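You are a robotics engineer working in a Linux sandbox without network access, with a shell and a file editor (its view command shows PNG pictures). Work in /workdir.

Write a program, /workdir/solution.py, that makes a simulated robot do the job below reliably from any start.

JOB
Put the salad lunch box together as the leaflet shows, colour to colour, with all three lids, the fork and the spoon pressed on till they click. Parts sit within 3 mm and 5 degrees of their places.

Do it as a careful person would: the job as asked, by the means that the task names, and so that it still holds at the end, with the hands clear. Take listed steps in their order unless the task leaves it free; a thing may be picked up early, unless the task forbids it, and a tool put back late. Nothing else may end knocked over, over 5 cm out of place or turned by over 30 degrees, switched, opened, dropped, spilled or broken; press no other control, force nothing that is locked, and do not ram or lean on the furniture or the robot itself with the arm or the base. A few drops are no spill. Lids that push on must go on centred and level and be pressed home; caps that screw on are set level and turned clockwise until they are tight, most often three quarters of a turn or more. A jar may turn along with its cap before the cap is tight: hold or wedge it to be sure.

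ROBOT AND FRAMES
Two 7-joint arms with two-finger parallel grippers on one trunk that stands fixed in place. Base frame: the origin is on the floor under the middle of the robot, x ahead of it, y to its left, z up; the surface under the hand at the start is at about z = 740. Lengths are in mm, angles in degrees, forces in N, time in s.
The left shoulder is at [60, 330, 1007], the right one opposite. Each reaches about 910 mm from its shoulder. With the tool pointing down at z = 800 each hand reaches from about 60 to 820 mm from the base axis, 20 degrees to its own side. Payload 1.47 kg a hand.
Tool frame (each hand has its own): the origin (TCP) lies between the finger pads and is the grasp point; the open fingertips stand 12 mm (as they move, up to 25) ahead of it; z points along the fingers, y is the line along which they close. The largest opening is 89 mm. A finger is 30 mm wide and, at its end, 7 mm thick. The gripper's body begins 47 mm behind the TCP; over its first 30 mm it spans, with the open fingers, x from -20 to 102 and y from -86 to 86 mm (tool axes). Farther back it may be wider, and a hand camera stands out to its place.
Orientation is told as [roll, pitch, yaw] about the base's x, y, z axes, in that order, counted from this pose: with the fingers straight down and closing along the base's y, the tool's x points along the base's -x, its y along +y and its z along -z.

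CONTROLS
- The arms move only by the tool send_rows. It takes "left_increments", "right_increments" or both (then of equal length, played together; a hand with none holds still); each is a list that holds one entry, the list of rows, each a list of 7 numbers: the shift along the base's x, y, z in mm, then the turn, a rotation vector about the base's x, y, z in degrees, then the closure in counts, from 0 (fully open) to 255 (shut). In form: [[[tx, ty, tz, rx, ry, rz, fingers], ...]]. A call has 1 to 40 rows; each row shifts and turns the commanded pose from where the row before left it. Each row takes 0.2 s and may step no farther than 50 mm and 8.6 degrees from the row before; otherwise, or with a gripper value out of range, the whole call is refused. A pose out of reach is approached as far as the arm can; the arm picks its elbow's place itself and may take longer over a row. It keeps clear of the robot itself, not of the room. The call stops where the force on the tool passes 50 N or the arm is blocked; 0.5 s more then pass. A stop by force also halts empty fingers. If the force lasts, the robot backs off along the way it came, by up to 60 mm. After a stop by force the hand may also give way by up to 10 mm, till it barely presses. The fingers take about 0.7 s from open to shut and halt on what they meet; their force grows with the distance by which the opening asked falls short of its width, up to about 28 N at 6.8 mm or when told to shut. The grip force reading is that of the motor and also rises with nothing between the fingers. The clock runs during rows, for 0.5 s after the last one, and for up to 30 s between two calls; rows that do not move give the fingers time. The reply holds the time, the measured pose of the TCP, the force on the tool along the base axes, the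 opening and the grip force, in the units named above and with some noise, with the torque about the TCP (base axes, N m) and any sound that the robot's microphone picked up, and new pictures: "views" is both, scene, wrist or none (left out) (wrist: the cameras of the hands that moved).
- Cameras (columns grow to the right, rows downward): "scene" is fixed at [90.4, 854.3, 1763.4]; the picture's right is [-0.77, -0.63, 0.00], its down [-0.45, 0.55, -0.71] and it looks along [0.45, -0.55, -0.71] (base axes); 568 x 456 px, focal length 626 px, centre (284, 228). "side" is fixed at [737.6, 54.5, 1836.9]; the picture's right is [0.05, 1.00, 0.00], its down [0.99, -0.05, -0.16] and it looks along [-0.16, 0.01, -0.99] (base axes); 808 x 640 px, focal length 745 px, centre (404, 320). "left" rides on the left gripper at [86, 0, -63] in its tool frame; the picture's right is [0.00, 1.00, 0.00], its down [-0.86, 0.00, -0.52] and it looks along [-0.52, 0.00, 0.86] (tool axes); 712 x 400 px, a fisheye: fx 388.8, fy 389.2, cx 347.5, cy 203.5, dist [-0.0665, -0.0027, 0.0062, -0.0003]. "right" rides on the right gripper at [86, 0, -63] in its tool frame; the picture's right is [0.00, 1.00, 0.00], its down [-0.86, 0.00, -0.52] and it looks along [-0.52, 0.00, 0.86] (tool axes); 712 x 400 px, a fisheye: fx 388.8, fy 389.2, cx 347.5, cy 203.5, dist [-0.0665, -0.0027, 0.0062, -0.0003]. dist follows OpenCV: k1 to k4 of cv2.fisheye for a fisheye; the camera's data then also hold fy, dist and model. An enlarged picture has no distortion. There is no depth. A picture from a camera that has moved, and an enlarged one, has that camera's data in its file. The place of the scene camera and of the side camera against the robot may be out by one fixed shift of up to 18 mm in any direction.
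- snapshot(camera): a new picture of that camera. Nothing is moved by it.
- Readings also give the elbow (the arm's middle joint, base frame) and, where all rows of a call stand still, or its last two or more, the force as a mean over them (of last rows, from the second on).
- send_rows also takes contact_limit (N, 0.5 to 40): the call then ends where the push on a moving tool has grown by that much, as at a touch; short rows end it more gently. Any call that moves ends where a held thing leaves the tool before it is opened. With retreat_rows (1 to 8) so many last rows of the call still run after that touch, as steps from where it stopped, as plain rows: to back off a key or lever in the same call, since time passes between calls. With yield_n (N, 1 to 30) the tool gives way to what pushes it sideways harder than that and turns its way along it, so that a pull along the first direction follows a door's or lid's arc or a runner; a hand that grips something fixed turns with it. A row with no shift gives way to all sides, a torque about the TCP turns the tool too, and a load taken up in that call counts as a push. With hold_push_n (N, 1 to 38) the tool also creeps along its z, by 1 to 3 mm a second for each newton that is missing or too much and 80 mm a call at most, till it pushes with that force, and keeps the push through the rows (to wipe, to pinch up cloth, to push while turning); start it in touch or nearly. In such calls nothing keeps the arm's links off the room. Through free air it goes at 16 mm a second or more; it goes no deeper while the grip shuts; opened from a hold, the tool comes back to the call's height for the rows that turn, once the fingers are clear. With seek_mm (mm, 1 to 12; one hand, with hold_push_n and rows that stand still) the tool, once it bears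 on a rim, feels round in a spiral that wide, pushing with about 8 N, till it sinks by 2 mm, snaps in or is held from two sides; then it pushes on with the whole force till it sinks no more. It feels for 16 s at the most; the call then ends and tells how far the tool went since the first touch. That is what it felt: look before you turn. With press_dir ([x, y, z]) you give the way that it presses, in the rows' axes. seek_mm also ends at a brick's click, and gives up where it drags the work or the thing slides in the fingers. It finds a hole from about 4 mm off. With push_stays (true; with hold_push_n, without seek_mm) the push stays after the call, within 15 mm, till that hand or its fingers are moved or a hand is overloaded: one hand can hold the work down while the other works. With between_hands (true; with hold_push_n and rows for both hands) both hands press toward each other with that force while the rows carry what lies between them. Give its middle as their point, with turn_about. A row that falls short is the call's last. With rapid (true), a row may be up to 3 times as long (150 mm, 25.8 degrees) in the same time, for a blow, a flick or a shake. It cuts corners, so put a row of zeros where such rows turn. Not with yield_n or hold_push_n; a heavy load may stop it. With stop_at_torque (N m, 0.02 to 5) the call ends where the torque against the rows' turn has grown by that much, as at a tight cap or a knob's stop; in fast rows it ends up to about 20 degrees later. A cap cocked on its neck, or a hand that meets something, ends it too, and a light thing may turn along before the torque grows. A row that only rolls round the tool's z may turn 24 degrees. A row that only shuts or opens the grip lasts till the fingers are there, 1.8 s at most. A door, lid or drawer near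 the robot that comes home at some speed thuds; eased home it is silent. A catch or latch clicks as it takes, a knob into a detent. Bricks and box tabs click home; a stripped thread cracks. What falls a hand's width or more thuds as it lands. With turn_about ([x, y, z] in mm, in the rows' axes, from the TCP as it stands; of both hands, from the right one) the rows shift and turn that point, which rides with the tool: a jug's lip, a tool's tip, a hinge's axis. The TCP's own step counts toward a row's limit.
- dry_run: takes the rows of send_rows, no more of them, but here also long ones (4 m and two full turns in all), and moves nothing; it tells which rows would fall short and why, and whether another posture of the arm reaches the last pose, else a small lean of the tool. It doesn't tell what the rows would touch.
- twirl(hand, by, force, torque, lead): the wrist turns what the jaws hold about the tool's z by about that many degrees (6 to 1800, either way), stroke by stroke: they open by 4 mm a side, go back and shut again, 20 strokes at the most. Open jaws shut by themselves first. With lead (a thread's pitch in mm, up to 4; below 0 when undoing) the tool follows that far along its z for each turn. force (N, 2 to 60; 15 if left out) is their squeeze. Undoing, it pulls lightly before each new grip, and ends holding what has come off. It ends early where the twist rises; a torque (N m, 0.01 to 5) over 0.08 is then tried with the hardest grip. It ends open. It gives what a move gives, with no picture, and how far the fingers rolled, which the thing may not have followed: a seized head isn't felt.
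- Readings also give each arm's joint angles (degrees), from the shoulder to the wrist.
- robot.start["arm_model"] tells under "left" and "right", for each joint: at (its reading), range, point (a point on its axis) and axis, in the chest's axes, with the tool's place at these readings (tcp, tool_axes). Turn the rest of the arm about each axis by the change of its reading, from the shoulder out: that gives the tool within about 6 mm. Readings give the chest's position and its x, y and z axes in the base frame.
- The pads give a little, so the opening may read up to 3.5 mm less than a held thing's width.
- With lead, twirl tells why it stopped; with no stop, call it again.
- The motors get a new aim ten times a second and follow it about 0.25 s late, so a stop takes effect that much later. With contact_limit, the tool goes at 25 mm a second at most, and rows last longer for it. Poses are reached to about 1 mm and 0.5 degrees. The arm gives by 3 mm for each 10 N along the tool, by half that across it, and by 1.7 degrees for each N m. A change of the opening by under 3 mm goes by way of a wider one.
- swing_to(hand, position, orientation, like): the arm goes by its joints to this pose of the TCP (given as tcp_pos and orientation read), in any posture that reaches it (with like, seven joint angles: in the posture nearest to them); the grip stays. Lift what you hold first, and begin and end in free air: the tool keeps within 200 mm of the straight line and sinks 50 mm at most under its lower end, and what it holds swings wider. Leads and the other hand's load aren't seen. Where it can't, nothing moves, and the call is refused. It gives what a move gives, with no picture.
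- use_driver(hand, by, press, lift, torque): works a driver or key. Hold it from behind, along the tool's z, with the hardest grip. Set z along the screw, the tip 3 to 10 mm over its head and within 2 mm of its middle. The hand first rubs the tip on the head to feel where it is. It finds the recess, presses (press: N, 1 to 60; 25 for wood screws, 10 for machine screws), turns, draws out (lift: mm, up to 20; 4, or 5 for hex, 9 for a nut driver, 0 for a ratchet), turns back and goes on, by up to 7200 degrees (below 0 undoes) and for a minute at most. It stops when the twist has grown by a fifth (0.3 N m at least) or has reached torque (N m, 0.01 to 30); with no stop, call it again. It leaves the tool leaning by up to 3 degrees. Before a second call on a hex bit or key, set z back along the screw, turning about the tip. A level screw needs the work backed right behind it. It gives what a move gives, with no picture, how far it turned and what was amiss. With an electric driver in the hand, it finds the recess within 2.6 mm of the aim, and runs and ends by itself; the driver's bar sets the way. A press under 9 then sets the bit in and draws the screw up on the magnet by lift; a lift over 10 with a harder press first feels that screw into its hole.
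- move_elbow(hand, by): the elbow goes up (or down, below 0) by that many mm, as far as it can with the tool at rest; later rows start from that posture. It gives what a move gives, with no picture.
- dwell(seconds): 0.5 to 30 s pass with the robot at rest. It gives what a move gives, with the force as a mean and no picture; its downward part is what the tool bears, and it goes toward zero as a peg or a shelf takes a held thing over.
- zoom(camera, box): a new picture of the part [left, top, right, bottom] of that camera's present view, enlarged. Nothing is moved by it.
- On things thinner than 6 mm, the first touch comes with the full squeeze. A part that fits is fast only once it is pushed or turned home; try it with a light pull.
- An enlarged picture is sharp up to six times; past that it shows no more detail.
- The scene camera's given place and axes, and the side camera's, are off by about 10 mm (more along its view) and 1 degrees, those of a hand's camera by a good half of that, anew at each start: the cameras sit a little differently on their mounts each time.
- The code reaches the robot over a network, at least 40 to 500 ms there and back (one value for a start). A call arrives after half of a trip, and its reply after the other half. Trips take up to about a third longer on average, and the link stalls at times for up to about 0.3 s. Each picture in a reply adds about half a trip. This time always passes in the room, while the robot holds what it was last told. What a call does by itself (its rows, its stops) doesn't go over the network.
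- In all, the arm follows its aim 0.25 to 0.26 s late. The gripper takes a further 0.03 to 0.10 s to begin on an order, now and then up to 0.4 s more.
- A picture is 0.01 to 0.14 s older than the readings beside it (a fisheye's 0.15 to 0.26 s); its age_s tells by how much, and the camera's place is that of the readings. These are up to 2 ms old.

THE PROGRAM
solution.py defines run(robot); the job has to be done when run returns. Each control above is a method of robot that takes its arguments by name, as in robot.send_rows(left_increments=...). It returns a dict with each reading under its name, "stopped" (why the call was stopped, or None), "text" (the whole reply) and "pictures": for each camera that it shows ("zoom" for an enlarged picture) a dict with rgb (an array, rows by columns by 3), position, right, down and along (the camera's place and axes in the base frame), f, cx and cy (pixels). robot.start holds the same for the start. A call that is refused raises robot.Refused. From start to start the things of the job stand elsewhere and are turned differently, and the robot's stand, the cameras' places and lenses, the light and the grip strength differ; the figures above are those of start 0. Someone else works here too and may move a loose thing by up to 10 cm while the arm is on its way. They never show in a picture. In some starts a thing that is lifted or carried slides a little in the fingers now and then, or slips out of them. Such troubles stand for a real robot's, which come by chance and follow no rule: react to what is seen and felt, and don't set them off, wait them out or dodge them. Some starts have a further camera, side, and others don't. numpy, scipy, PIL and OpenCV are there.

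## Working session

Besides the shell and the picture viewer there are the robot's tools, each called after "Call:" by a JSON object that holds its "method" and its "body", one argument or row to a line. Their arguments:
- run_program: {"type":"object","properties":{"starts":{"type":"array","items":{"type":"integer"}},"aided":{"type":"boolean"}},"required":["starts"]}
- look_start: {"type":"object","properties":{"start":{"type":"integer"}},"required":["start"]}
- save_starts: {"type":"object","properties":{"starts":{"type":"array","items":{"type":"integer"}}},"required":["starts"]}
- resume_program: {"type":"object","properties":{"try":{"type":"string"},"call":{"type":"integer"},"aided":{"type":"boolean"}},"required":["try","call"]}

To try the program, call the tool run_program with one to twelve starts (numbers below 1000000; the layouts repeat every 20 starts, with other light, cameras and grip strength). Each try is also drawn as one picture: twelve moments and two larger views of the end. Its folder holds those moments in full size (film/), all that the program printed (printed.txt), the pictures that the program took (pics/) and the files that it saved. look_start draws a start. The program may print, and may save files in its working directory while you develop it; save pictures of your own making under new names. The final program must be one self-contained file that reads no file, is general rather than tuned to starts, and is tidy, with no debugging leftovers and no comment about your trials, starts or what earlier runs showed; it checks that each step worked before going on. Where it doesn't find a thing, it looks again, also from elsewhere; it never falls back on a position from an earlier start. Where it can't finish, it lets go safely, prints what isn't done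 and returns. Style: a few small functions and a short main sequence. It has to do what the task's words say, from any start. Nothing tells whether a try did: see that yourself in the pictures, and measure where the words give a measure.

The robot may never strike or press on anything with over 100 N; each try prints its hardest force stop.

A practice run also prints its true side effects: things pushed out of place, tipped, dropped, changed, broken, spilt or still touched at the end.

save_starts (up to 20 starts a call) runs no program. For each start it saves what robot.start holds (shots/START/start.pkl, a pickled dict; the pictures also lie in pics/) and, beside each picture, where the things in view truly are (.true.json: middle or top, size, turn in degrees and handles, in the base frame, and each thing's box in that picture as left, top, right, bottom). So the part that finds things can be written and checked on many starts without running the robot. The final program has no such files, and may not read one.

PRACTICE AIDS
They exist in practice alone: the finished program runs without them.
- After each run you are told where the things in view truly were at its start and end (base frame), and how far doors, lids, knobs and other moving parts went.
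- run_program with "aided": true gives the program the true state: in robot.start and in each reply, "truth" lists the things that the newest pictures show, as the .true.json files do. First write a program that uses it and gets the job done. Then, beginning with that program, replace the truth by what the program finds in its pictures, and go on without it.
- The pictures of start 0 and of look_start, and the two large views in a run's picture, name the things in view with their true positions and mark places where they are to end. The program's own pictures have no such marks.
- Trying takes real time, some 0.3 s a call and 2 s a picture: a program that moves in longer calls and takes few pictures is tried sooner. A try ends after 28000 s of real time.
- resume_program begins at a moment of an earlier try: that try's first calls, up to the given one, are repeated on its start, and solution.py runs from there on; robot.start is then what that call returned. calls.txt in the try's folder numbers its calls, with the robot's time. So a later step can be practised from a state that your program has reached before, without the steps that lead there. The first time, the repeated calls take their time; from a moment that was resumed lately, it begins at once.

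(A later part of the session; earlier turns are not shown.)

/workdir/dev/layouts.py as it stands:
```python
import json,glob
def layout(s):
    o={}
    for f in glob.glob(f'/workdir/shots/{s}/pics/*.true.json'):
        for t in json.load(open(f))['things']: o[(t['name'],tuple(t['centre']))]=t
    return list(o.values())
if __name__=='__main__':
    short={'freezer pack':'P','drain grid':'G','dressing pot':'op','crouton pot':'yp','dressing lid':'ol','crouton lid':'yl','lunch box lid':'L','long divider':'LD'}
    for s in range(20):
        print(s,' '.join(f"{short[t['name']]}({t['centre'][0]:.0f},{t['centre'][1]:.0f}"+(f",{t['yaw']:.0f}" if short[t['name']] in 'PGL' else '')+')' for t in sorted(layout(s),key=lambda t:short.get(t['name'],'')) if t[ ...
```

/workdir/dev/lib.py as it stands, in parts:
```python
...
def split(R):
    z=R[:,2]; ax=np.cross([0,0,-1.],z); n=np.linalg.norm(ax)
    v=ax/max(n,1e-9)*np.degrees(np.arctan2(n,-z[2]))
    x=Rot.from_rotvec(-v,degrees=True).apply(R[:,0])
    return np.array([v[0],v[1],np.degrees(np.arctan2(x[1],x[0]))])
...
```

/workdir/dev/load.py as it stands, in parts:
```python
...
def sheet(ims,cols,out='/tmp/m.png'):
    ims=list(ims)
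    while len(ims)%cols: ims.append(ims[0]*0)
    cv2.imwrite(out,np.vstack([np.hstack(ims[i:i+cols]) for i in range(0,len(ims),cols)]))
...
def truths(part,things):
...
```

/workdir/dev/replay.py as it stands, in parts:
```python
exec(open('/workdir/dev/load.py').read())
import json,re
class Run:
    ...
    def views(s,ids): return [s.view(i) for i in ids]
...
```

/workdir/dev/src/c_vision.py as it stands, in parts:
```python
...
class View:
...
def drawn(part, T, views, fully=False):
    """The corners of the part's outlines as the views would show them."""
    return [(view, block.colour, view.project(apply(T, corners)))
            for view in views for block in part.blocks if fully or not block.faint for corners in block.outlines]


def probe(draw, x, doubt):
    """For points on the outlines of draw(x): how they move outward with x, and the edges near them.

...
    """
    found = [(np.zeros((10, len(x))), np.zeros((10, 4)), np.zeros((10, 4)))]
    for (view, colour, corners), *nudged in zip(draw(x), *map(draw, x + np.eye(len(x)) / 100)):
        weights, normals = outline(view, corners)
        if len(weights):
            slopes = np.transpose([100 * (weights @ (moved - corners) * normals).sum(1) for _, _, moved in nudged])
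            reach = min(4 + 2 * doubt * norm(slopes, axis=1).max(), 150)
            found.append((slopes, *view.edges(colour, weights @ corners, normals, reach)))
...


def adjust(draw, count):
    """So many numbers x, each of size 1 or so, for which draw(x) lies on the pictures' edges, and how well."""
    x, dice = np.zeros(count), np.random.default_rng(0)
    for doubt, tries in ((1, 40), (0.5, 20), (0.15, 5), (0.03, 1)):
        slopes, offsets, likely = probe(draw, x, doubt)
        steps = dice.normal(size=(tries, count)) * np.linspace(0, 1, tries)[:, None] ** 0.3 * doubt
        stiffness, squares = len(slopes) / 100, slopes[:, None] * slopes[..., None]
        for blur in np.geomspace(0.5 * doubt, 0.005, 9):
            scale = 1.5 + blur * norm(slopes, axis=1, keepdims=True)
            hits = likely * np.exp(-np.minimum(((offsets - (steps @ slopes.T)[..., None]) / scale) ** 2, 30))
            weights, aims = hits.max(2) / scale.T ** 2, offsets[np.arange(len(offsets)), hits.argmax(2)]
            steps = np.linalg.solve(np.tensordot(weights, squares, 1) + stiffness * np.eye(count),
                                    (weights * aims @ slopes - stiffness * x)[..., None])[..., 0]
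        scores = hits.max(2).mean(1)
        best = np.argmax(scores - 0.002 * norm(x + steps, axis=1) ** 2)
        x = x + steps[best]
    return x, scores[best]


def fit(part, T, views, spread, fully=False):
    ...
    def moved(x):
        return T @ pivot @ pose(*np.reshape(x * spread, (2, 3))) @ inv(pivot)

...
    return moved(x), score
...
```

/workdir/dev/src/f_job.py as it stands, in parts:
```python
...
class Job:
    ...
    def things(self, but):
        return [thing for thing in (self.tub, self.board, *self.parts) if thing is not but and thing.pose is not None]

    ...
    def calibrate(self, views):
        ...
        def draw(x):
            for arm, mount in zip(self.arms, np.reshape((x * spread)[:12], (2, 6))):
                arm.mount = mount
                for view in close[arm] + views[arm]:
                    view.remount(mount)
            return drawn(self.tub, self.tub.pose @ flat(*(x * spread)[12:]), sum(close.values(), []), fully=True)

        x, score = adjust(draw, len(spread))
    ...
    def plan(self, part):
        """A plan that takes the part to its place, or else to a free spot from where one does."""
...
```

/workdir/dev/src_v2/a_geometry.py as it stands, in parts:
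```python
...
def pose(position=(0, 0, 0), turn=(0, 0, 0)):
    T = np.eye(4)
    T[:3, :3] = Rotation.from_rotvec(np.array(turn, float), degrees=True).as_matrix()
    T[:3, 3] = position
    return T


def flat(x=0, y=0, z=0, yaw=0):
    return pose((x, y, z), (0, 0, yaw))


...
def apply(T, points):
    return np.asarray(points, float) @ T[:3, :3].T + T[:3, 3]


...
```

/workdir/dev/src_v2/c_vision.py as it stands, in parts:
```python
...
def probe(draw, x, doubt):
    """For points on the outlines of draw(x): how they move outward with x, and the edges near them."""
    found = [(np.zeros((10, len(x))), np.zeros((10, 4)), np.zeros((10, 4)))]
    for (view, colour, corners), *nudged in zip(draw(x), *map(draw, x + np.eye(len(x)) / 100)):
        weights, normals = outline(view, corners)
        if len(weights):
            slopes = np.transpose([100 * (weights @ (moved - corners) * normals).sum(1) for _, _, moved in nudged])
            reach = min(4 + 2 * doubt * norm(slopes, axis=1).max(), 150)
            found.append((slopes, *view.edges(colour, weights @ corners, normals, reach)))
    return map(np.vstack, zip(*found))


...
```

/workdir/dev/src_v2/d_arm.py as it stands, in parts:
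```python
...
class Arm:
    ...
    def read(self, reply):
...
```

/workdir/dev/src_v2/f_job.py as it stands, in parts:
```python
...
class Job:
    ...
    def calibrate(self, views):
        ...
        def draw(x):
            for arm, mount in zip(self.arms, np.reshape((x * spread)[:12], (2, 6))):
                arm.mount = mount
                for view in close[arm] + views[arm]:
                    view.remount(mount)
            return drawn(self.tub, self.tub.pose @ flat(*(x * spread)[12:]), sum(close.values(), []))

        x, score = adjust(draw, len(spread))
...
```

```bash
cd /workdir/dev; python3 - <<'E'
s=open('src/c_vision.py').read()
s=s.replace("SW=0;PEN=0.002\n","").replace("scores - PEN *","scores - 0.002 *").replace("LAM,LO,HI=1,0.5,10\n","")
s=s.replace("""np.reshape(x[:6] * spread, (2, 3))) @ inv(pivot)

    def draw(x):
        return [(view, colour, corners + x[6:] * SW * (view is views[-1])) for view, colour, corners in drawn(part, moved(x), views, fully)]

    x, score = adjust(draw, 8)""","""np.reshape(x * spread, (2, 3))) @ inv(pivot)

    x, score = adjust(lambda x: drawn(part, moved(x), views, fully), 6)""")
s=s.replace("""        rarity = (slopes @ inv(slopes.T @ slopes + LAM * len(slopes) * np.eye(count)) * slopes).sum(1) + 1e-9
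        rarity = np.clip(rarity / rarity.mean(), LO, HI)
        likely = likely * (rarity / rarity.mean())[:, None]
""","")
s=s.replace('''    """For points on the outlines of draw(x): how they move outward with x, and the edges near them."""''','''    """For points on the outlines of draw(x): how they move outward with x, and the edges near them.

    Points that few others move with, like those on a thin part's ends, count for more.
    """''')
s=s.replace("""    return map(np.vstack, zip(*found))
""","""    slopes, offsets, likely = map(np.vstack, zip(*found))
    rarity = (slopes @ inv(slopes.T @ slopes + len(slopes) * np.eye(len(x))) * slopes).sum(1, keepdims=True) + 1e-9
    rarity = np.clip(rarity / rarity.mean(), 0.5, 10)
    return slopes, offsets, likely * rarity / rarity.mean()
""")
open('src/c_vision.py','w').write(s)
s=open('src/f_job.py').read()
s=s.replace("sum(close.values(), []))\n","sum(close.values(), []), fully=True)\n")
open('src/f_job.py','w').write(s)
E
cat evalrec.py; export HIDE=1; unset D; (X="COLOURS['pale']=[(15,70,0,0.65)]" python3 bench.py 2,6,25,29,31,39 | sed 's/  */ /g' | sed 's/mean.*rms/rms/' > /tmp/b1.txt) & python3 evalrec.py 25,27,30,31,33,36,39 > /tmp/e1.txt; wait; grep -v "HA 1" /tmp/b1.txt; wc /tmp/e1.txt
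```

```text
exec(open('/workdir/dev/replay.py').read())
import resource
names=sys.argv[2].split(',') if len(sys.argv)>2 else None
oldfit=fit; LOG=[]
def fit(part,T,views,spread):
    F,s=oldfit(part,T,views,spread); LOG.append((F,s*(.4+.6*filled(part,F,views)))); return F,s
for n in sys.argv[1].split(','):
  r=Run(f'013_start{n}'); allv=r.views(range(12))
  for name,p in PARTS.items():
    if name=='tub' or names and not any(k in name for k in names): continue
    o=f"{name:14s}{n}"
    for ids in (range(12),r.rec['inspect'][name]):
        vs=r.views(ids); LOG.clear(); t=time.time(); F=p.pose=recognise(p,vs,751.5,[PARTS['long divider']]*(name=='short divider'),least=.1)
        if F is None: o+=' | none'+' '*45; continue
        s=[s for T,s in LOG if T is F][0]
        other=max([s for T,s in LOG if apply(T,p.corners)[:,2].min()>732 and (norm(error(p,T,allv+vs)[:3])>15 or abs(error(p,T,allv+vs)[3:]).max()>30)]+[0])
        o+=f" | {s:.2f} ({other:.2f}) "+' '.join(f"{x:5.1f}" for x in error(p,F,allv+vs))+f" {time.time()-t:4.1f}s"
    print(o,flush=True)
print(resource.getrusage(0).ru_maxrss//1024,'MB')
box lid IN_THE_HA 2 n=13 rms [0.4 0.4 0.6 0.3 0.4] max [0.7 0.8 1.1 0.5 1.2] s 0.34
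box lid WHERE_IT_ 1 n=32 rms [0.6 0.5 1. 0.3 0.1] max [1.2 0.8 1.2 0.5 0.2] s 0.43
crouton lid IN_ITS_PL 3 n= 3 rms [0.5 0.3 0.6 0. 0.4] max [0.8 0.6 0.6 0. 0.5] s 0.73
crouton lid IN_THE_HA 2 n= 3 rms [0.5 0.3 0.2 0. 0.3] max [0.9 0.5 0.3 0. 0.5] s 0.66
crouton lid WHERE_IT_ 1 n= 6 rms [0.4 0.3 0.5 0. 0.2] max [0.8 0.4 0.7 0. 0.4] s 0.59
crouton pot IN_ITS_PL 3 n= 3 rms [0.6 0.5 0.2 0. 0.3] max [0.7 0.7 0.3 0. 0.4] s 0.66
crouton pot IN_THE_HA 2 n= 3 rms [0.1 0.2 0.3 0. 0.3] max [0.2 0.2 0.6 0. 0.4] s 0.59
crouton pot WHERE_IT_ 1 n= 6 rms [0.2 0.1 0.3 0. 0.2] max [0.4 0.1 0.4 0. 0.2] s 0.55
drain grid IN_ITS_PL 3 n= 3 rms [0.2 0.4 0.4 0.2 0.1] max [0.4 0.6 0.7 0.3 0.2] s 0.77
drain grid IN_THE_HA 2 n= 3 rms [0.4 0.2 0.5 0.2 0.3] max [0.5 0.3 0.6 0.4 0.5] s 0.75
drain grid WHERE_IT_ 1 n= 6 rms [0.2 0.1 0.4 0.3 0.1] max [0.3 0.1 0.7 0.4 0.2] s 0.71
dressing lid IN_ITS_PL 3 n= 3 rms [0.5 0.5 0.6 0. 0.3] max [0.6 0.8 0.7 0. 0.4] s 0.69
dressing lid IN_THE_HA 2 n= 3 rms [0.2 0.3 0.3 0. 1. ] max [0.3 0.5 0.5 0. 1.3] s 0.59
dressing lid WHERE_IT_ 1 n= 6 rms [0.2 0.3 0.2 0. 0.6] max [0.4 0.7 0.3 0. 0.9] s 0.6
dressing pot IN_ITS_PL 3 n= 3 rms [0.5 0.4 0.2 0. 0.2] max [0.7 0.6 0.3 0. 0.3] s 0.65
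dressing pot IN_THE_HA 2 n= 3 rms [0.5 0.4 0.3 0. 0.6] max [0.7 0.6 0.4 0. 0.9] s 0.49
dressing pot WHERE_IT_ 1 n= 6 rms [0.3 0.3 0.5 0. 0.1] max [0.7 0.8 1. 0. 0.2] s 0.52
freezer pack IN_ITS_PL 3 n= 9 rms [0.4 0.4 0.7 0.3 0.5] max [0.8 0.9 1. 0.5 0.7] s 0.55
freezer pack IN_THE_HA 2 n= 9 rms [0.4 0.3 0.2 0.3 0.2] max [0.8 0.5 0.4 0.4 0.4] s 0.44
freezer pack WHERE_IT_ 1 n=18 rms [0.4 0.3 0.4 0.1 0.2] max [0.7 0.7 0.6 0.3 0.4] s 0.4
long divider IN_ITS_PL 3 n= 3 rms [1.4 0.4 0.4 0.2 0.3] max [1.9 0.5 0.4 0.3 0.4] s 0.45
long divider IN_THE_HA 2 n= 3 rms [0.5 0.4 0.5 0.5 1.1] max [0.8 0.5 0.6 0.6 1.6] s 0.47
long divider WHERE_IT_ 1 n= 6 rms [2.1 2.1 0.6 0.1 3. ] max [5.1 3. 0.9 0.1 3.5] s 0.52
short divider IN_ITS_PL 3 n= 2 rms [1.5 0.3 0.7 0.2 0.6] max [1.7 0.5 0.9 0.2 0.7] s 0.5
short divider IN_THE_HA 2 n= 7 rms [0.8 0.3 0.5 0.5 0.8] max [1.9 0.4 0.9 0.7 1.1] s 0.54
short divider WHERE_IT_ 1 n= 8 rms [0.4 1.9 0.5 0.2 4.5] max [0.7 3.8 0.8 0.5 9. ] s 0.57
tub ON_THE_BO box lid n=13 rms [0.4 0.5 0.5 0.3 0. ] max [0.6 0.7 0.6 0.4 0. ] s 0.28
tub ON_THE_BO crouton n= 3 rms [0.3 0.3 0.4 0.1 0. ] max [0.4 0.5 0.6 0.1 0. ] s 0.58
tub ON_THE_BO crouton n= 3 rms [0.3 0.2 0.4 0.1 0. ] max [0.4 0.4 0.6 0.1 0. ] s 0.62
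tub ON_THE_BO drain gr n= 3 rms [0.3 0.3 0.4 0.1 0. ] max [0.4 0.4 0.6 0.1 0. ] s 0.55
tub ON_THE_BO dressing n= 3 rms [0.5 0.4 0.4 0.4 0. ] max [0.7 0.4 0.6 0.5 0. ] s 0.64
tub ON_THE_BO dressing n= 3 rms [0.3 0.1 0.4 0. 0. ] max [0.4 0.1 0.6 0. 0. ] s 0.65
tub ON_THE_BO freezer n= 9 rms [0.3 0.3 0.4 0.1 0. ] max [0.5 0.7 0.6 0.2 0. ] s 0.54
tub ON_THE_BO long div n= 3 rms [0.4 0.3 0.4 0.4 0. ] max [0.6 0.5 0.6 0.5 0. ] s 0.69
tub ON_THE_BO short di n= 7 rms [0.1 0.2 0.4 0.3 0. ] max [0.1 0.5 0.6 0.4 0. ] s 0.6
tub ON_THE_BO 3 n=29 rms [0.3 0.3 0.4 0.2 0. ] max [0.8 0.7 0.6 0.5 0. ] s 0.6
0 0 0 /tmp/e1.txtTraceback (most recent call last):
  File "/workdir/dev/evalrec.py", line 13, in <module>
    vs=r.views(ids); LOG.clear(); t=time.time(); F=p.pose=recognise(p,vs,751.5,[PARTS['long divider']]*(name=='short divider'),least=.1)
                                                          ~~~~~~~~~^^^^^^^^^^^^^^^^^^^^^^^^^^^^^^^^^^^^^^^^^^^^^^^^^^^^^^^^^^^^^^^^^^^^^
  File "/workdir/dev/src/c_vision.py", line 224, in recognise
    free = [(score, T) for score, T in sightings(part, views, ground)
                                       ~~~~~~~~~^^^^^^^^^^^^^^^^^^^^^
  File "/workdir/dev/src/c_vision.py", line 216, in sightings
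    T, score = fit(part, guess @ way, some, ANYHOW, fully=True)
               ~~~^^^^^^^^^^^^^^^^^^^^^^^^^^^^^^^^^^^^^^^^^^^^^
TypeError: fit() got an unexpected keyword argument 'fully'
```

```bash
cd /workdir/dev; sed -i 's/^def fit(part,T,views,spread):/def fit(part,T,views,spread,**k):/; s/oldfit(part,T,views,spread);/oldfit(part,T,views,spread,**k);/' evalrec.py; export HIDE=1; r(){ echo "== $1"; X="$1" python3 bench.py 2,6,29 divider | sed 's/  */ /g' | grep -v "HA 1" | sed 's/mean.*rms/rms/'; }; ( r ""; r "WHERE_IT_LAY=(2,2,.3,.3,.3,1.5)"; r "WHERE_IT_LAY=(2,2,.3,.3,.3,1.5);IN_ITS_PLACE=(2,2,3,2,2,2);COLOURS['pale']=[(15,70,0,0.5)]" ) > /tmp/o1 & python3 evalrec.py 25,27,30,31,33,36,39 > /tmp/e1.txt; wait; cat /tmp/o1; python3 - <<'E'
import re
for l in open('/tmp/e1.txt'):
    bad=False
    for j,c in enumerate(l.split('|')[1:]):
        v=[float(x) for x in re.findall(r'-?\d+\.\d+',c)]
        if not v or v[0]<.4 or v[1]>v[0]-.08 or max(map(abs,v[2:5]))>(3,1.3)[j] or abs(v[6])>4: bad=True
    if bad: print(re.sub(' +',' ',l),end='')
E
```

```text
== 
long divider IN_ITS_PL 3 n= 3 rms [1.2 0.4 0.4 0.2 0.3] max [1.8 0.5 0.4 0.3 0.4] s 0.45
long divider IN_THE_HA 2 n= 3 rms [0.4 0.4 0.4 0.4 1.2] max [0.7 0.6 0.5 0.6 1.7] s 0.46
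long divider WHERE_IT_ 1 n= 6 rms [0.4 2.1 0.6 0.1 3. ] max [0.6 3.1 0.9 0.1 3.5] s 0.53
short divider IN_ITS_PL 3 n= 2 rms [1.5 0.3 0.7 0.2 0.6] max [1.7 0.5 0.9 0.2 0.7] s 0.5
short divider IN_THE_HA 2 n= 7 rms [0.9 0.3 0.5 0.5 0.8] max [1.9 0.4 0.9 0.7 1.2] s 0.53
short divider WHERE_IT_ 1 n= 8 rms [0.4 1.9 0.5 0.2 4.5] max [0.6 3.8 0.8 0.5 9. ] s 0.61
== WHERE_IT_LAY=(2,2,.3,.3,.3,1.5)
long divider IN_ITS_PL 3 n= 3 rms [1.2 0.4 0.4 0.2 0.3] max [1.8 0.5 0.4 0.3 0.4] s 0.45
long divider IN_THE_HA 2 n= 3 rms [0.4 0.4 0.4 0.4 1.2] max [0.7 0.6 0.5 0.6 1.7] s 0.46
long divider WHERE_IT_ 1 n= 6 rms [0.4 2.1 0.6 0.1 3. ] max [0.6 3.1 0.9 0.1 3.5] s 0.52
short divider IN_ITS_PL 3 n= 2 rms [1.5 0.3 0.7 0.2 0.6] max [1.7 0.5 0.9 0.2 0.7] s 0.5
short divider IN_THE_HA 2 n= 7 rms [0.9 0.3 0.5 0.5 0.8] max [1.9 0.4 0.9 0.7 1.2] s 0.53
short divider WHERE_IT_ 1 n= 8 rms [0.4 1.9 0.5 0.2 4.5] max [0.6 3.8 0.8 0.4 9. ] s 0.6
== WHERE_IT_LAY=(2,2,.3,.3,.3,1.5);IN_ITS_PLACE=(2,2,3,2,2,2);COLOURS['pale']=[(15,70,0,0.5)]
long divider IN_ITS_PL 3 n= 3 rms [1.4 0.4 0.4 0.2 0.2] max [1.6 0.5 0.4 0.3 0.3] s 0.46
long divider IN_THE_HA 2 n= 3 rms [0.4 0.4 0.4 0.4 1.2] max [0.7 0.6 0.5 0.6 1.7] s 0.47
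long divider WHERE_IT_ 1 n= 6 rms [0.4 2.1 0.6 0.1 3. ] max [0.6 3.1 0.9 0.2 3.5] s 0.59
short divider IN_ITS_PL 3 n= 2 rms [1.5 0.3 0.7 0.2 0.5] max [1.7 0.5 0.9 0.2 0.6] s 0.51
short divider IN_THE_HA 2 n= 7 rms [1.6 0.4 0.5 0.5 0.7] max [3.6 0.5 0.8 0.9 1.2] s 0.52
short divider WHERE_IT_ 1 n= 8 rms [0.4 1.9 0.5 0.2 4.5] max [0.6 3.8 0.8 0.5 9. ] s 0.6
long divider 25 | 0.47 (0.42) -0.5 0.3 0.1 -0.1 0.1 1.9s | 0.59 (0.53) -0.5 0.3 0.2 -0.1 0.4 0.4s
fork 25 | 0.53 (0.20) -0.4 0.4 -1.1 -0.1 0.6 0.9s | 0.51 (0.17) -0.4 0.2 -1.4 -0.1 0.8 0.3s
long divider 27 | 0.57 (0.52) -0.5 0.2 -1.1 0.0 0.3 0.7s | 0.56 (0.52) -0.3 0.7 0.3 0.1 0.1 0.4s
fork 27 | 0.55 (0.23) -0.5 0.3 -1.8 0.1 1.4 0.5s | 0.57 (0.20) -0.5 0.5 -1.4 0.1 1.1 0.3s
long divider 30 | 0.57 (0.49) -0.6 -2.8 -0.1 -0.1 7.6 0.8s | 0.56 (0.49) -0.1 -0.6 -0.1 -0.1 2.5 0.4s
crouton lid 31 | 0.84 (0.79) -0.4 0.4 -0.6 0.0 0.1 2.6s | 0.81 (0.00) -0.3 0.2 -0.5 0.0 0.8 0.5s
long divider 31 | 0.59 (0.55) -0.4 0.5 -0.1 -0.1 0.5 0.7s | 0.54 (0.48) -0.2 0.6 -0.5 -0.1 0.6 0.4s
short divider 31 | 0.48 (0.25) 0.5 -0.8 -0.5 0.1 0.9 0.4s | 0.50 (0.13) -1.4 -0.1 -0.5 0.0 3.0 0.5s
long divider 33 | 0.57 (0.52) -0.2 0.5 0.5 -0.1 0.2 0.8s | 0.56 (0.50) -0.2 0.2 0.1 -0.0 0.6 0.4s
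short divider 33 | 0.57 (0.53) 4.5 -0.3 -1.1 -0.1 9.3 0.7s | 0.55 (0.21) -0.2 -0.2 -0.1 -0.1 0.5 0.5s
crouton lid 36 | 0.81 (0.81) -0.6 0.0 -0.2 0.0 0.4 1.4s | 0.81 (0.34) -0.3 -0.1 -0.7 0.0 1.0 0.9s
long divider 36 | 0.59 (0.56) -0.4 0.3 0.2 -0.0 0.6 1.1s | 0.56 (0.51) -0.3 -0.5 -0.3 0.0 2.4 0.4s
short divider 36 | 0.63 (0.54) -0.2 -0.5 -0.4 0.0 0.1 0.9s | 0.46 (0.25) -1.9 -0.3 -1.1 0.1 4.1 0.4s
crouton lid 39 | 0.82 (0.82) -0.2 0.1 -0.3 0.0 0.4 1.8s | 0.81 (0.00) -0.1 0.1 -0.3 0.0 0.7 0.4s
long divider 39 | 0.64 (0.59) -0.4 0.5 -0.2 0.0 0.4 0.7s | 0.57 (0.52) -0.0 0.9 0.2 -0.0 0.2 0.3s
short divider 39 | 0.60 (0.63) 0.3 -0.2 -0.5 0.1 0.4 0.7s | 0.44 (0.17) 0.1 -0.2 -0.7 -0.0 0.4 0.4s
fork 39 | 0.46 (0.26) -0.4 0.5 -1.9 0.0 1.8 0.3s | 0.57 (0.19) -0.3 0.5 -1.7 -0.1 1.2 0.3s
```

```bash
cd /workdir/dev; cat > plans.py <<'E'
exec(open('/workdir/dev/load.py').read())
from layouts import layout
import os; exec(os.environ.get('X',''))
class Rb: start=pickle.load(open('/workdir/shots/0/start.pkl','rb')); Refused=KeyError
def make(s,swap=0):
    job=Job(Rb); L=layout(s); job.tub.pose=job.board.pose=truths(job.tub,L)[0][0]@flat(yaw=0); 
    job.tub.pose[:3,:3]=np.eye(3)
    for i,p in enumerate(job.parts):
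        ts=truths(p,L); p.pose=ts[(i+swap)%len(ts) if i<2 else 0][0]
    return job
def draw(job,k=.55):
    im=np.full((330,600,3),255,np.uint8); f=lambda P:np.c_[300-(P[:,1]-60)*k,(900-P[:,0])*k].astype(np.int32)
    for t in job.things(None):
        for b in t.blocks: cv2.polylines(im,[cv2.convexHull(f(apply(t.pose,b.corners)))],True,(255,0,0) if b.colour=='blue' else (0,0,0))
    return im
if sys.argv[0].endswith('plans.py'):
  ims=[]
  for s in map(int,sys.argv[1].split(',')) if len(sys.argv)>1 else range(20):
    for swap in (0,1):
        job=make(s,swap); o=f"{s}.{swap}"; t=time.time(); im=draw(job)
        for p in job.parts[:2 if swap else None]:
            try:
                r=job.plan(p); plan,spot=r[:2]; o+=f" {plan.arm.name[0]}{plan.cost:.0f}"+("" if spot is None else "S")
            except Trouble: o+=" NONE"; cv2.circle(im,(int(300-(p.pose[1,3]-60)*.55),int((900-p.pose[0,3])*.55)),5,(0,0,255),-1)
            p.pose=p.place
        print(o,f"{time.time()-t:.0f}s",flush=True)
        if 'NONE' in o and not swap: cv2.putText(im,str(s),(5,25),0,.8,(0,0,255),2); ims.append(im)
  if ims: sheet(ims,2)
E
python3 plans.py | paste - -
```

```text
Traceback (most recent call last):
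  File "/workdir/dev/plans.py", line 20, in <module>
    job=make(s,swap); o=f"{s}.{swap}"; t=time.time(); im=draw(job)
  File "/workdir/dev/plans.py", line 6, in make
    job=Job(Rb); L=layout(s); job.tub.pose=job.board.pose=truths(job.tub,L)[0][0]@flat(yaw=0);
                                                          ~~~~~~~~~~~~~~~~~^^^
IndexError: list index out of range
```

```bash
cd /workdir/dev; python3 - <<'E'
from layouts import *
for s in range(20):
    L=layout(s); g=lambda n:[t['centre'][:2] for t in L if t['name']==n]
    print(s,g('lunch tub'),g('lunch fork'),g('lunch spoon'),g('long divider'),g('short divider'),len(L))
E
```

```text
0 [] [[529.0, 149.0]] [[529.0, -31.0]] [[729.0, -50.0]] [[717.0, 477.0]] 12
1 [[677.0, 112.0]] [[479.0, 149.0]] [[479.0, -31.0]] [[679.0, -50.0]] [[667.0, 477.0]] 14
2 [[677.0, 112.0]] [[479.0, 149.0]] [[479.0, -31.0]] [[679.0, -50.0]] [[667.0, 477.0]] 14
3 [[677.0, 12.0]] [[479.0, 49.0]] [[479.0, -131.0]] [[679.0, -150.0]] [[667.0, 377.0]] 14
4 [[727.0, 112.0]] [[529.0, 149.0]] [[529.0, -31.0]] [[729.0, -50.0]] [[717.0, 477.0]] 14
5 [[677.0, -38.0]] [[479.0, -1.0]] [[479.0, -181.0]] [[679.0, -200.0]] [[667.0, 327.0]] 14
6 [[727.0, 112.0]] [[529.0, 149.0]] [[529.0, -31.0]] [[729.0, -53.0]] [[717.0, 477.0]] 14
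7 [] [[529.0, 149.0]] [[529.0, -31.0]] [[729.0, -50.0]] [[717.0, 477.0]] 12
8 [[677.0, 62.0]] [[479.0, 99.0]] [[479.0, -81.0]] [[679.0, -100.0]] [[667.0, 427.0]] 14
9 [[727.0, 12.0]] [[529.0, 49.0]] [[529.0, -131.0]] [[729.0, -150.0]] [[717.0, 377.0]] 14
10 [[677.0, 112.0]] [[479.0, 149.0]] [[479.0, -30.0]] [[679.0, -49.0]] [[667.0, 477.0]] 14
11 [[727.0, 12.0]] [[529.0, 49.0]] [[529.0, -131.0]] [[729.0, -150.0]] [[717.0, 377.0]] 14
12 [[677.0, 112.0]] [[479.0, 149.0]] [[479.0, -31.0]] [[679.0, -50.0]] [[667.0, 477.0]] 14
13 [[727.0, -38.0]] [[529.0, -1.0]] [[529.0, -181.0]] [[729.0, -200.0]] [[717.0, 327.0]] 14
14 [[677.0, 162.0]] [[479.0, 199.0]] [[479.0, 20.0]] [[679.0, 1.0]] [[667.0, 527.0]] 14
15 [[677.0, -38.0]] [[479.0, -1.0]] [[479.0, -181.0]] [[679.0, -200.0]] [[667.0, 327.0]] 14
16 [] [[479.0, 99.0]] [[479.0, -81.0]] [[679.0, -100.0]] [[667.0, 427.0]] 13
17 [[677.0, 112.0]] [[479.0, 149.0]] [[479.0, -30.0]] [[679.0, -49.0]] [[667.0, 477.0]] 14
18 [[677.0, 62.0]] [[479.0, 99.0]] [[479.0, -81.0]] [[679.0, -100.0]] [[667.0, 427.0]] 14
19 [[677.0, 62.0]] [[479.0, 99.0]] [[479.0, -81.0]] [[679.0, -100.0]] [[667.0, 427.0]] 14
```

```bash
cd /workdir/dev; python3 - <<'E'
s=open('plans.py').read()
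s=s.replace("job.tub.pose=job.board.pose=truths(job.tub,L)[0][0]@flat(yaw=0); ","c=[t for t in L if t['name']=='lunch fork'][0]['centre']; job.tub.pose=job.board.pose=flat(c[0]+198,c[1]-37,752)")
open('plans.py','w').write(s)
E
python3 plans.py | paste - -
```

```text
0.0 l28 l21 l10 l13 l8 l29 l11 r17 l24 r36 l32 l8 2s	0.1 l18 l29 1s
1.0 l26 l19 l8 l7 l3 l12 l6 r10 l18 l68 l20 l8 2s	1.1 l16 l29 2s
2.0 l26 l26 l6 l7 l4 l12 l6 r10 l18 r20 l20 l8 2s	2.1 l24 l29 2s
3.0 l26 l18 l5 l11 r4 r12 l11 r6 l21 r16 r25 l7 2s	3.1 l16 l29 2s
4.0 l18 l20 l11 l13 l8 l31 l10 r17 l24 r35 l32 l8 2s	4.1 l24 l21 1s
5.0 l28 NONE l10 l16 r4 r23 r7 r3 l26 r6 r21 r7 8s	5.1 NONE l29 5s
6.0 l28 l20 l11 l13 l7 l28 l11 r17 l24 r7S l32 l8 2s	6.1 l19 l29 1s
7.0 l18 l21 l12 l14 l8 l28 l11 r17 l24 r38 l32 l8 2s	7.1 l17 l22 1s
8.0 l17 l18 l8 l11 l4 r16 r6 r7 l18 r17 l23 l7 2s	8.1 l15 l20 1s
9.0 l32 l25 l16 r18 l12 r27 l20 r10 l34 r5S l41 l11 2s	9.1 l23 l35 1s
10.0 l26 l33 l6 l7 l4 l12 l6 r10 l18 r20 l20 l8 3s	10.1 l30 l29 2s
11.0 l23 NONE l19 r17 l12 r27 r9 r10 l34 r7S l41 l11 9s	11.1 NONE l25 3s
12.0 l26 l19 l6 l7 l4 l12 l7 r10 l18 r21 l20 l8 3s	12.1 l16 l29 2s
13.0 l49 l30 l22 l25 l13 r19 r7 r6 l47 r19 r35 r11 2s	13.1 l28 l51 1s
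14.0 NONE l19 l6 l7 r9 l12 l7 l13 l18 r28 l17 l8 10s	14.1 l16 NONE 15s
15.0 l28 l20 l9 l16 l10 r23 r6 r3 l26 r10 r21 r7 2s	15.1 l19 l29 2s
16.0 l26 l18 l7 l11 l3 r16 l8 r7 l18 r17 l23 l7 2s	16.1 l15 l29 2s
17.0 l26 l21 l6 l7 l4 l12 l6 r10 l18 r8S l20 l8 2s	17.1 l18 l29 2s
18.0 l26 NONE l7 r11 l3 r15 l6 r7 l18 r15 l23 l7 13s	18.1 NONE l29 8s
19.0 NONE l18 l7 l11 l4 r16 l6 r7 l18 r14 l23 l7 7s	19.1 l16 NONE 7s
```

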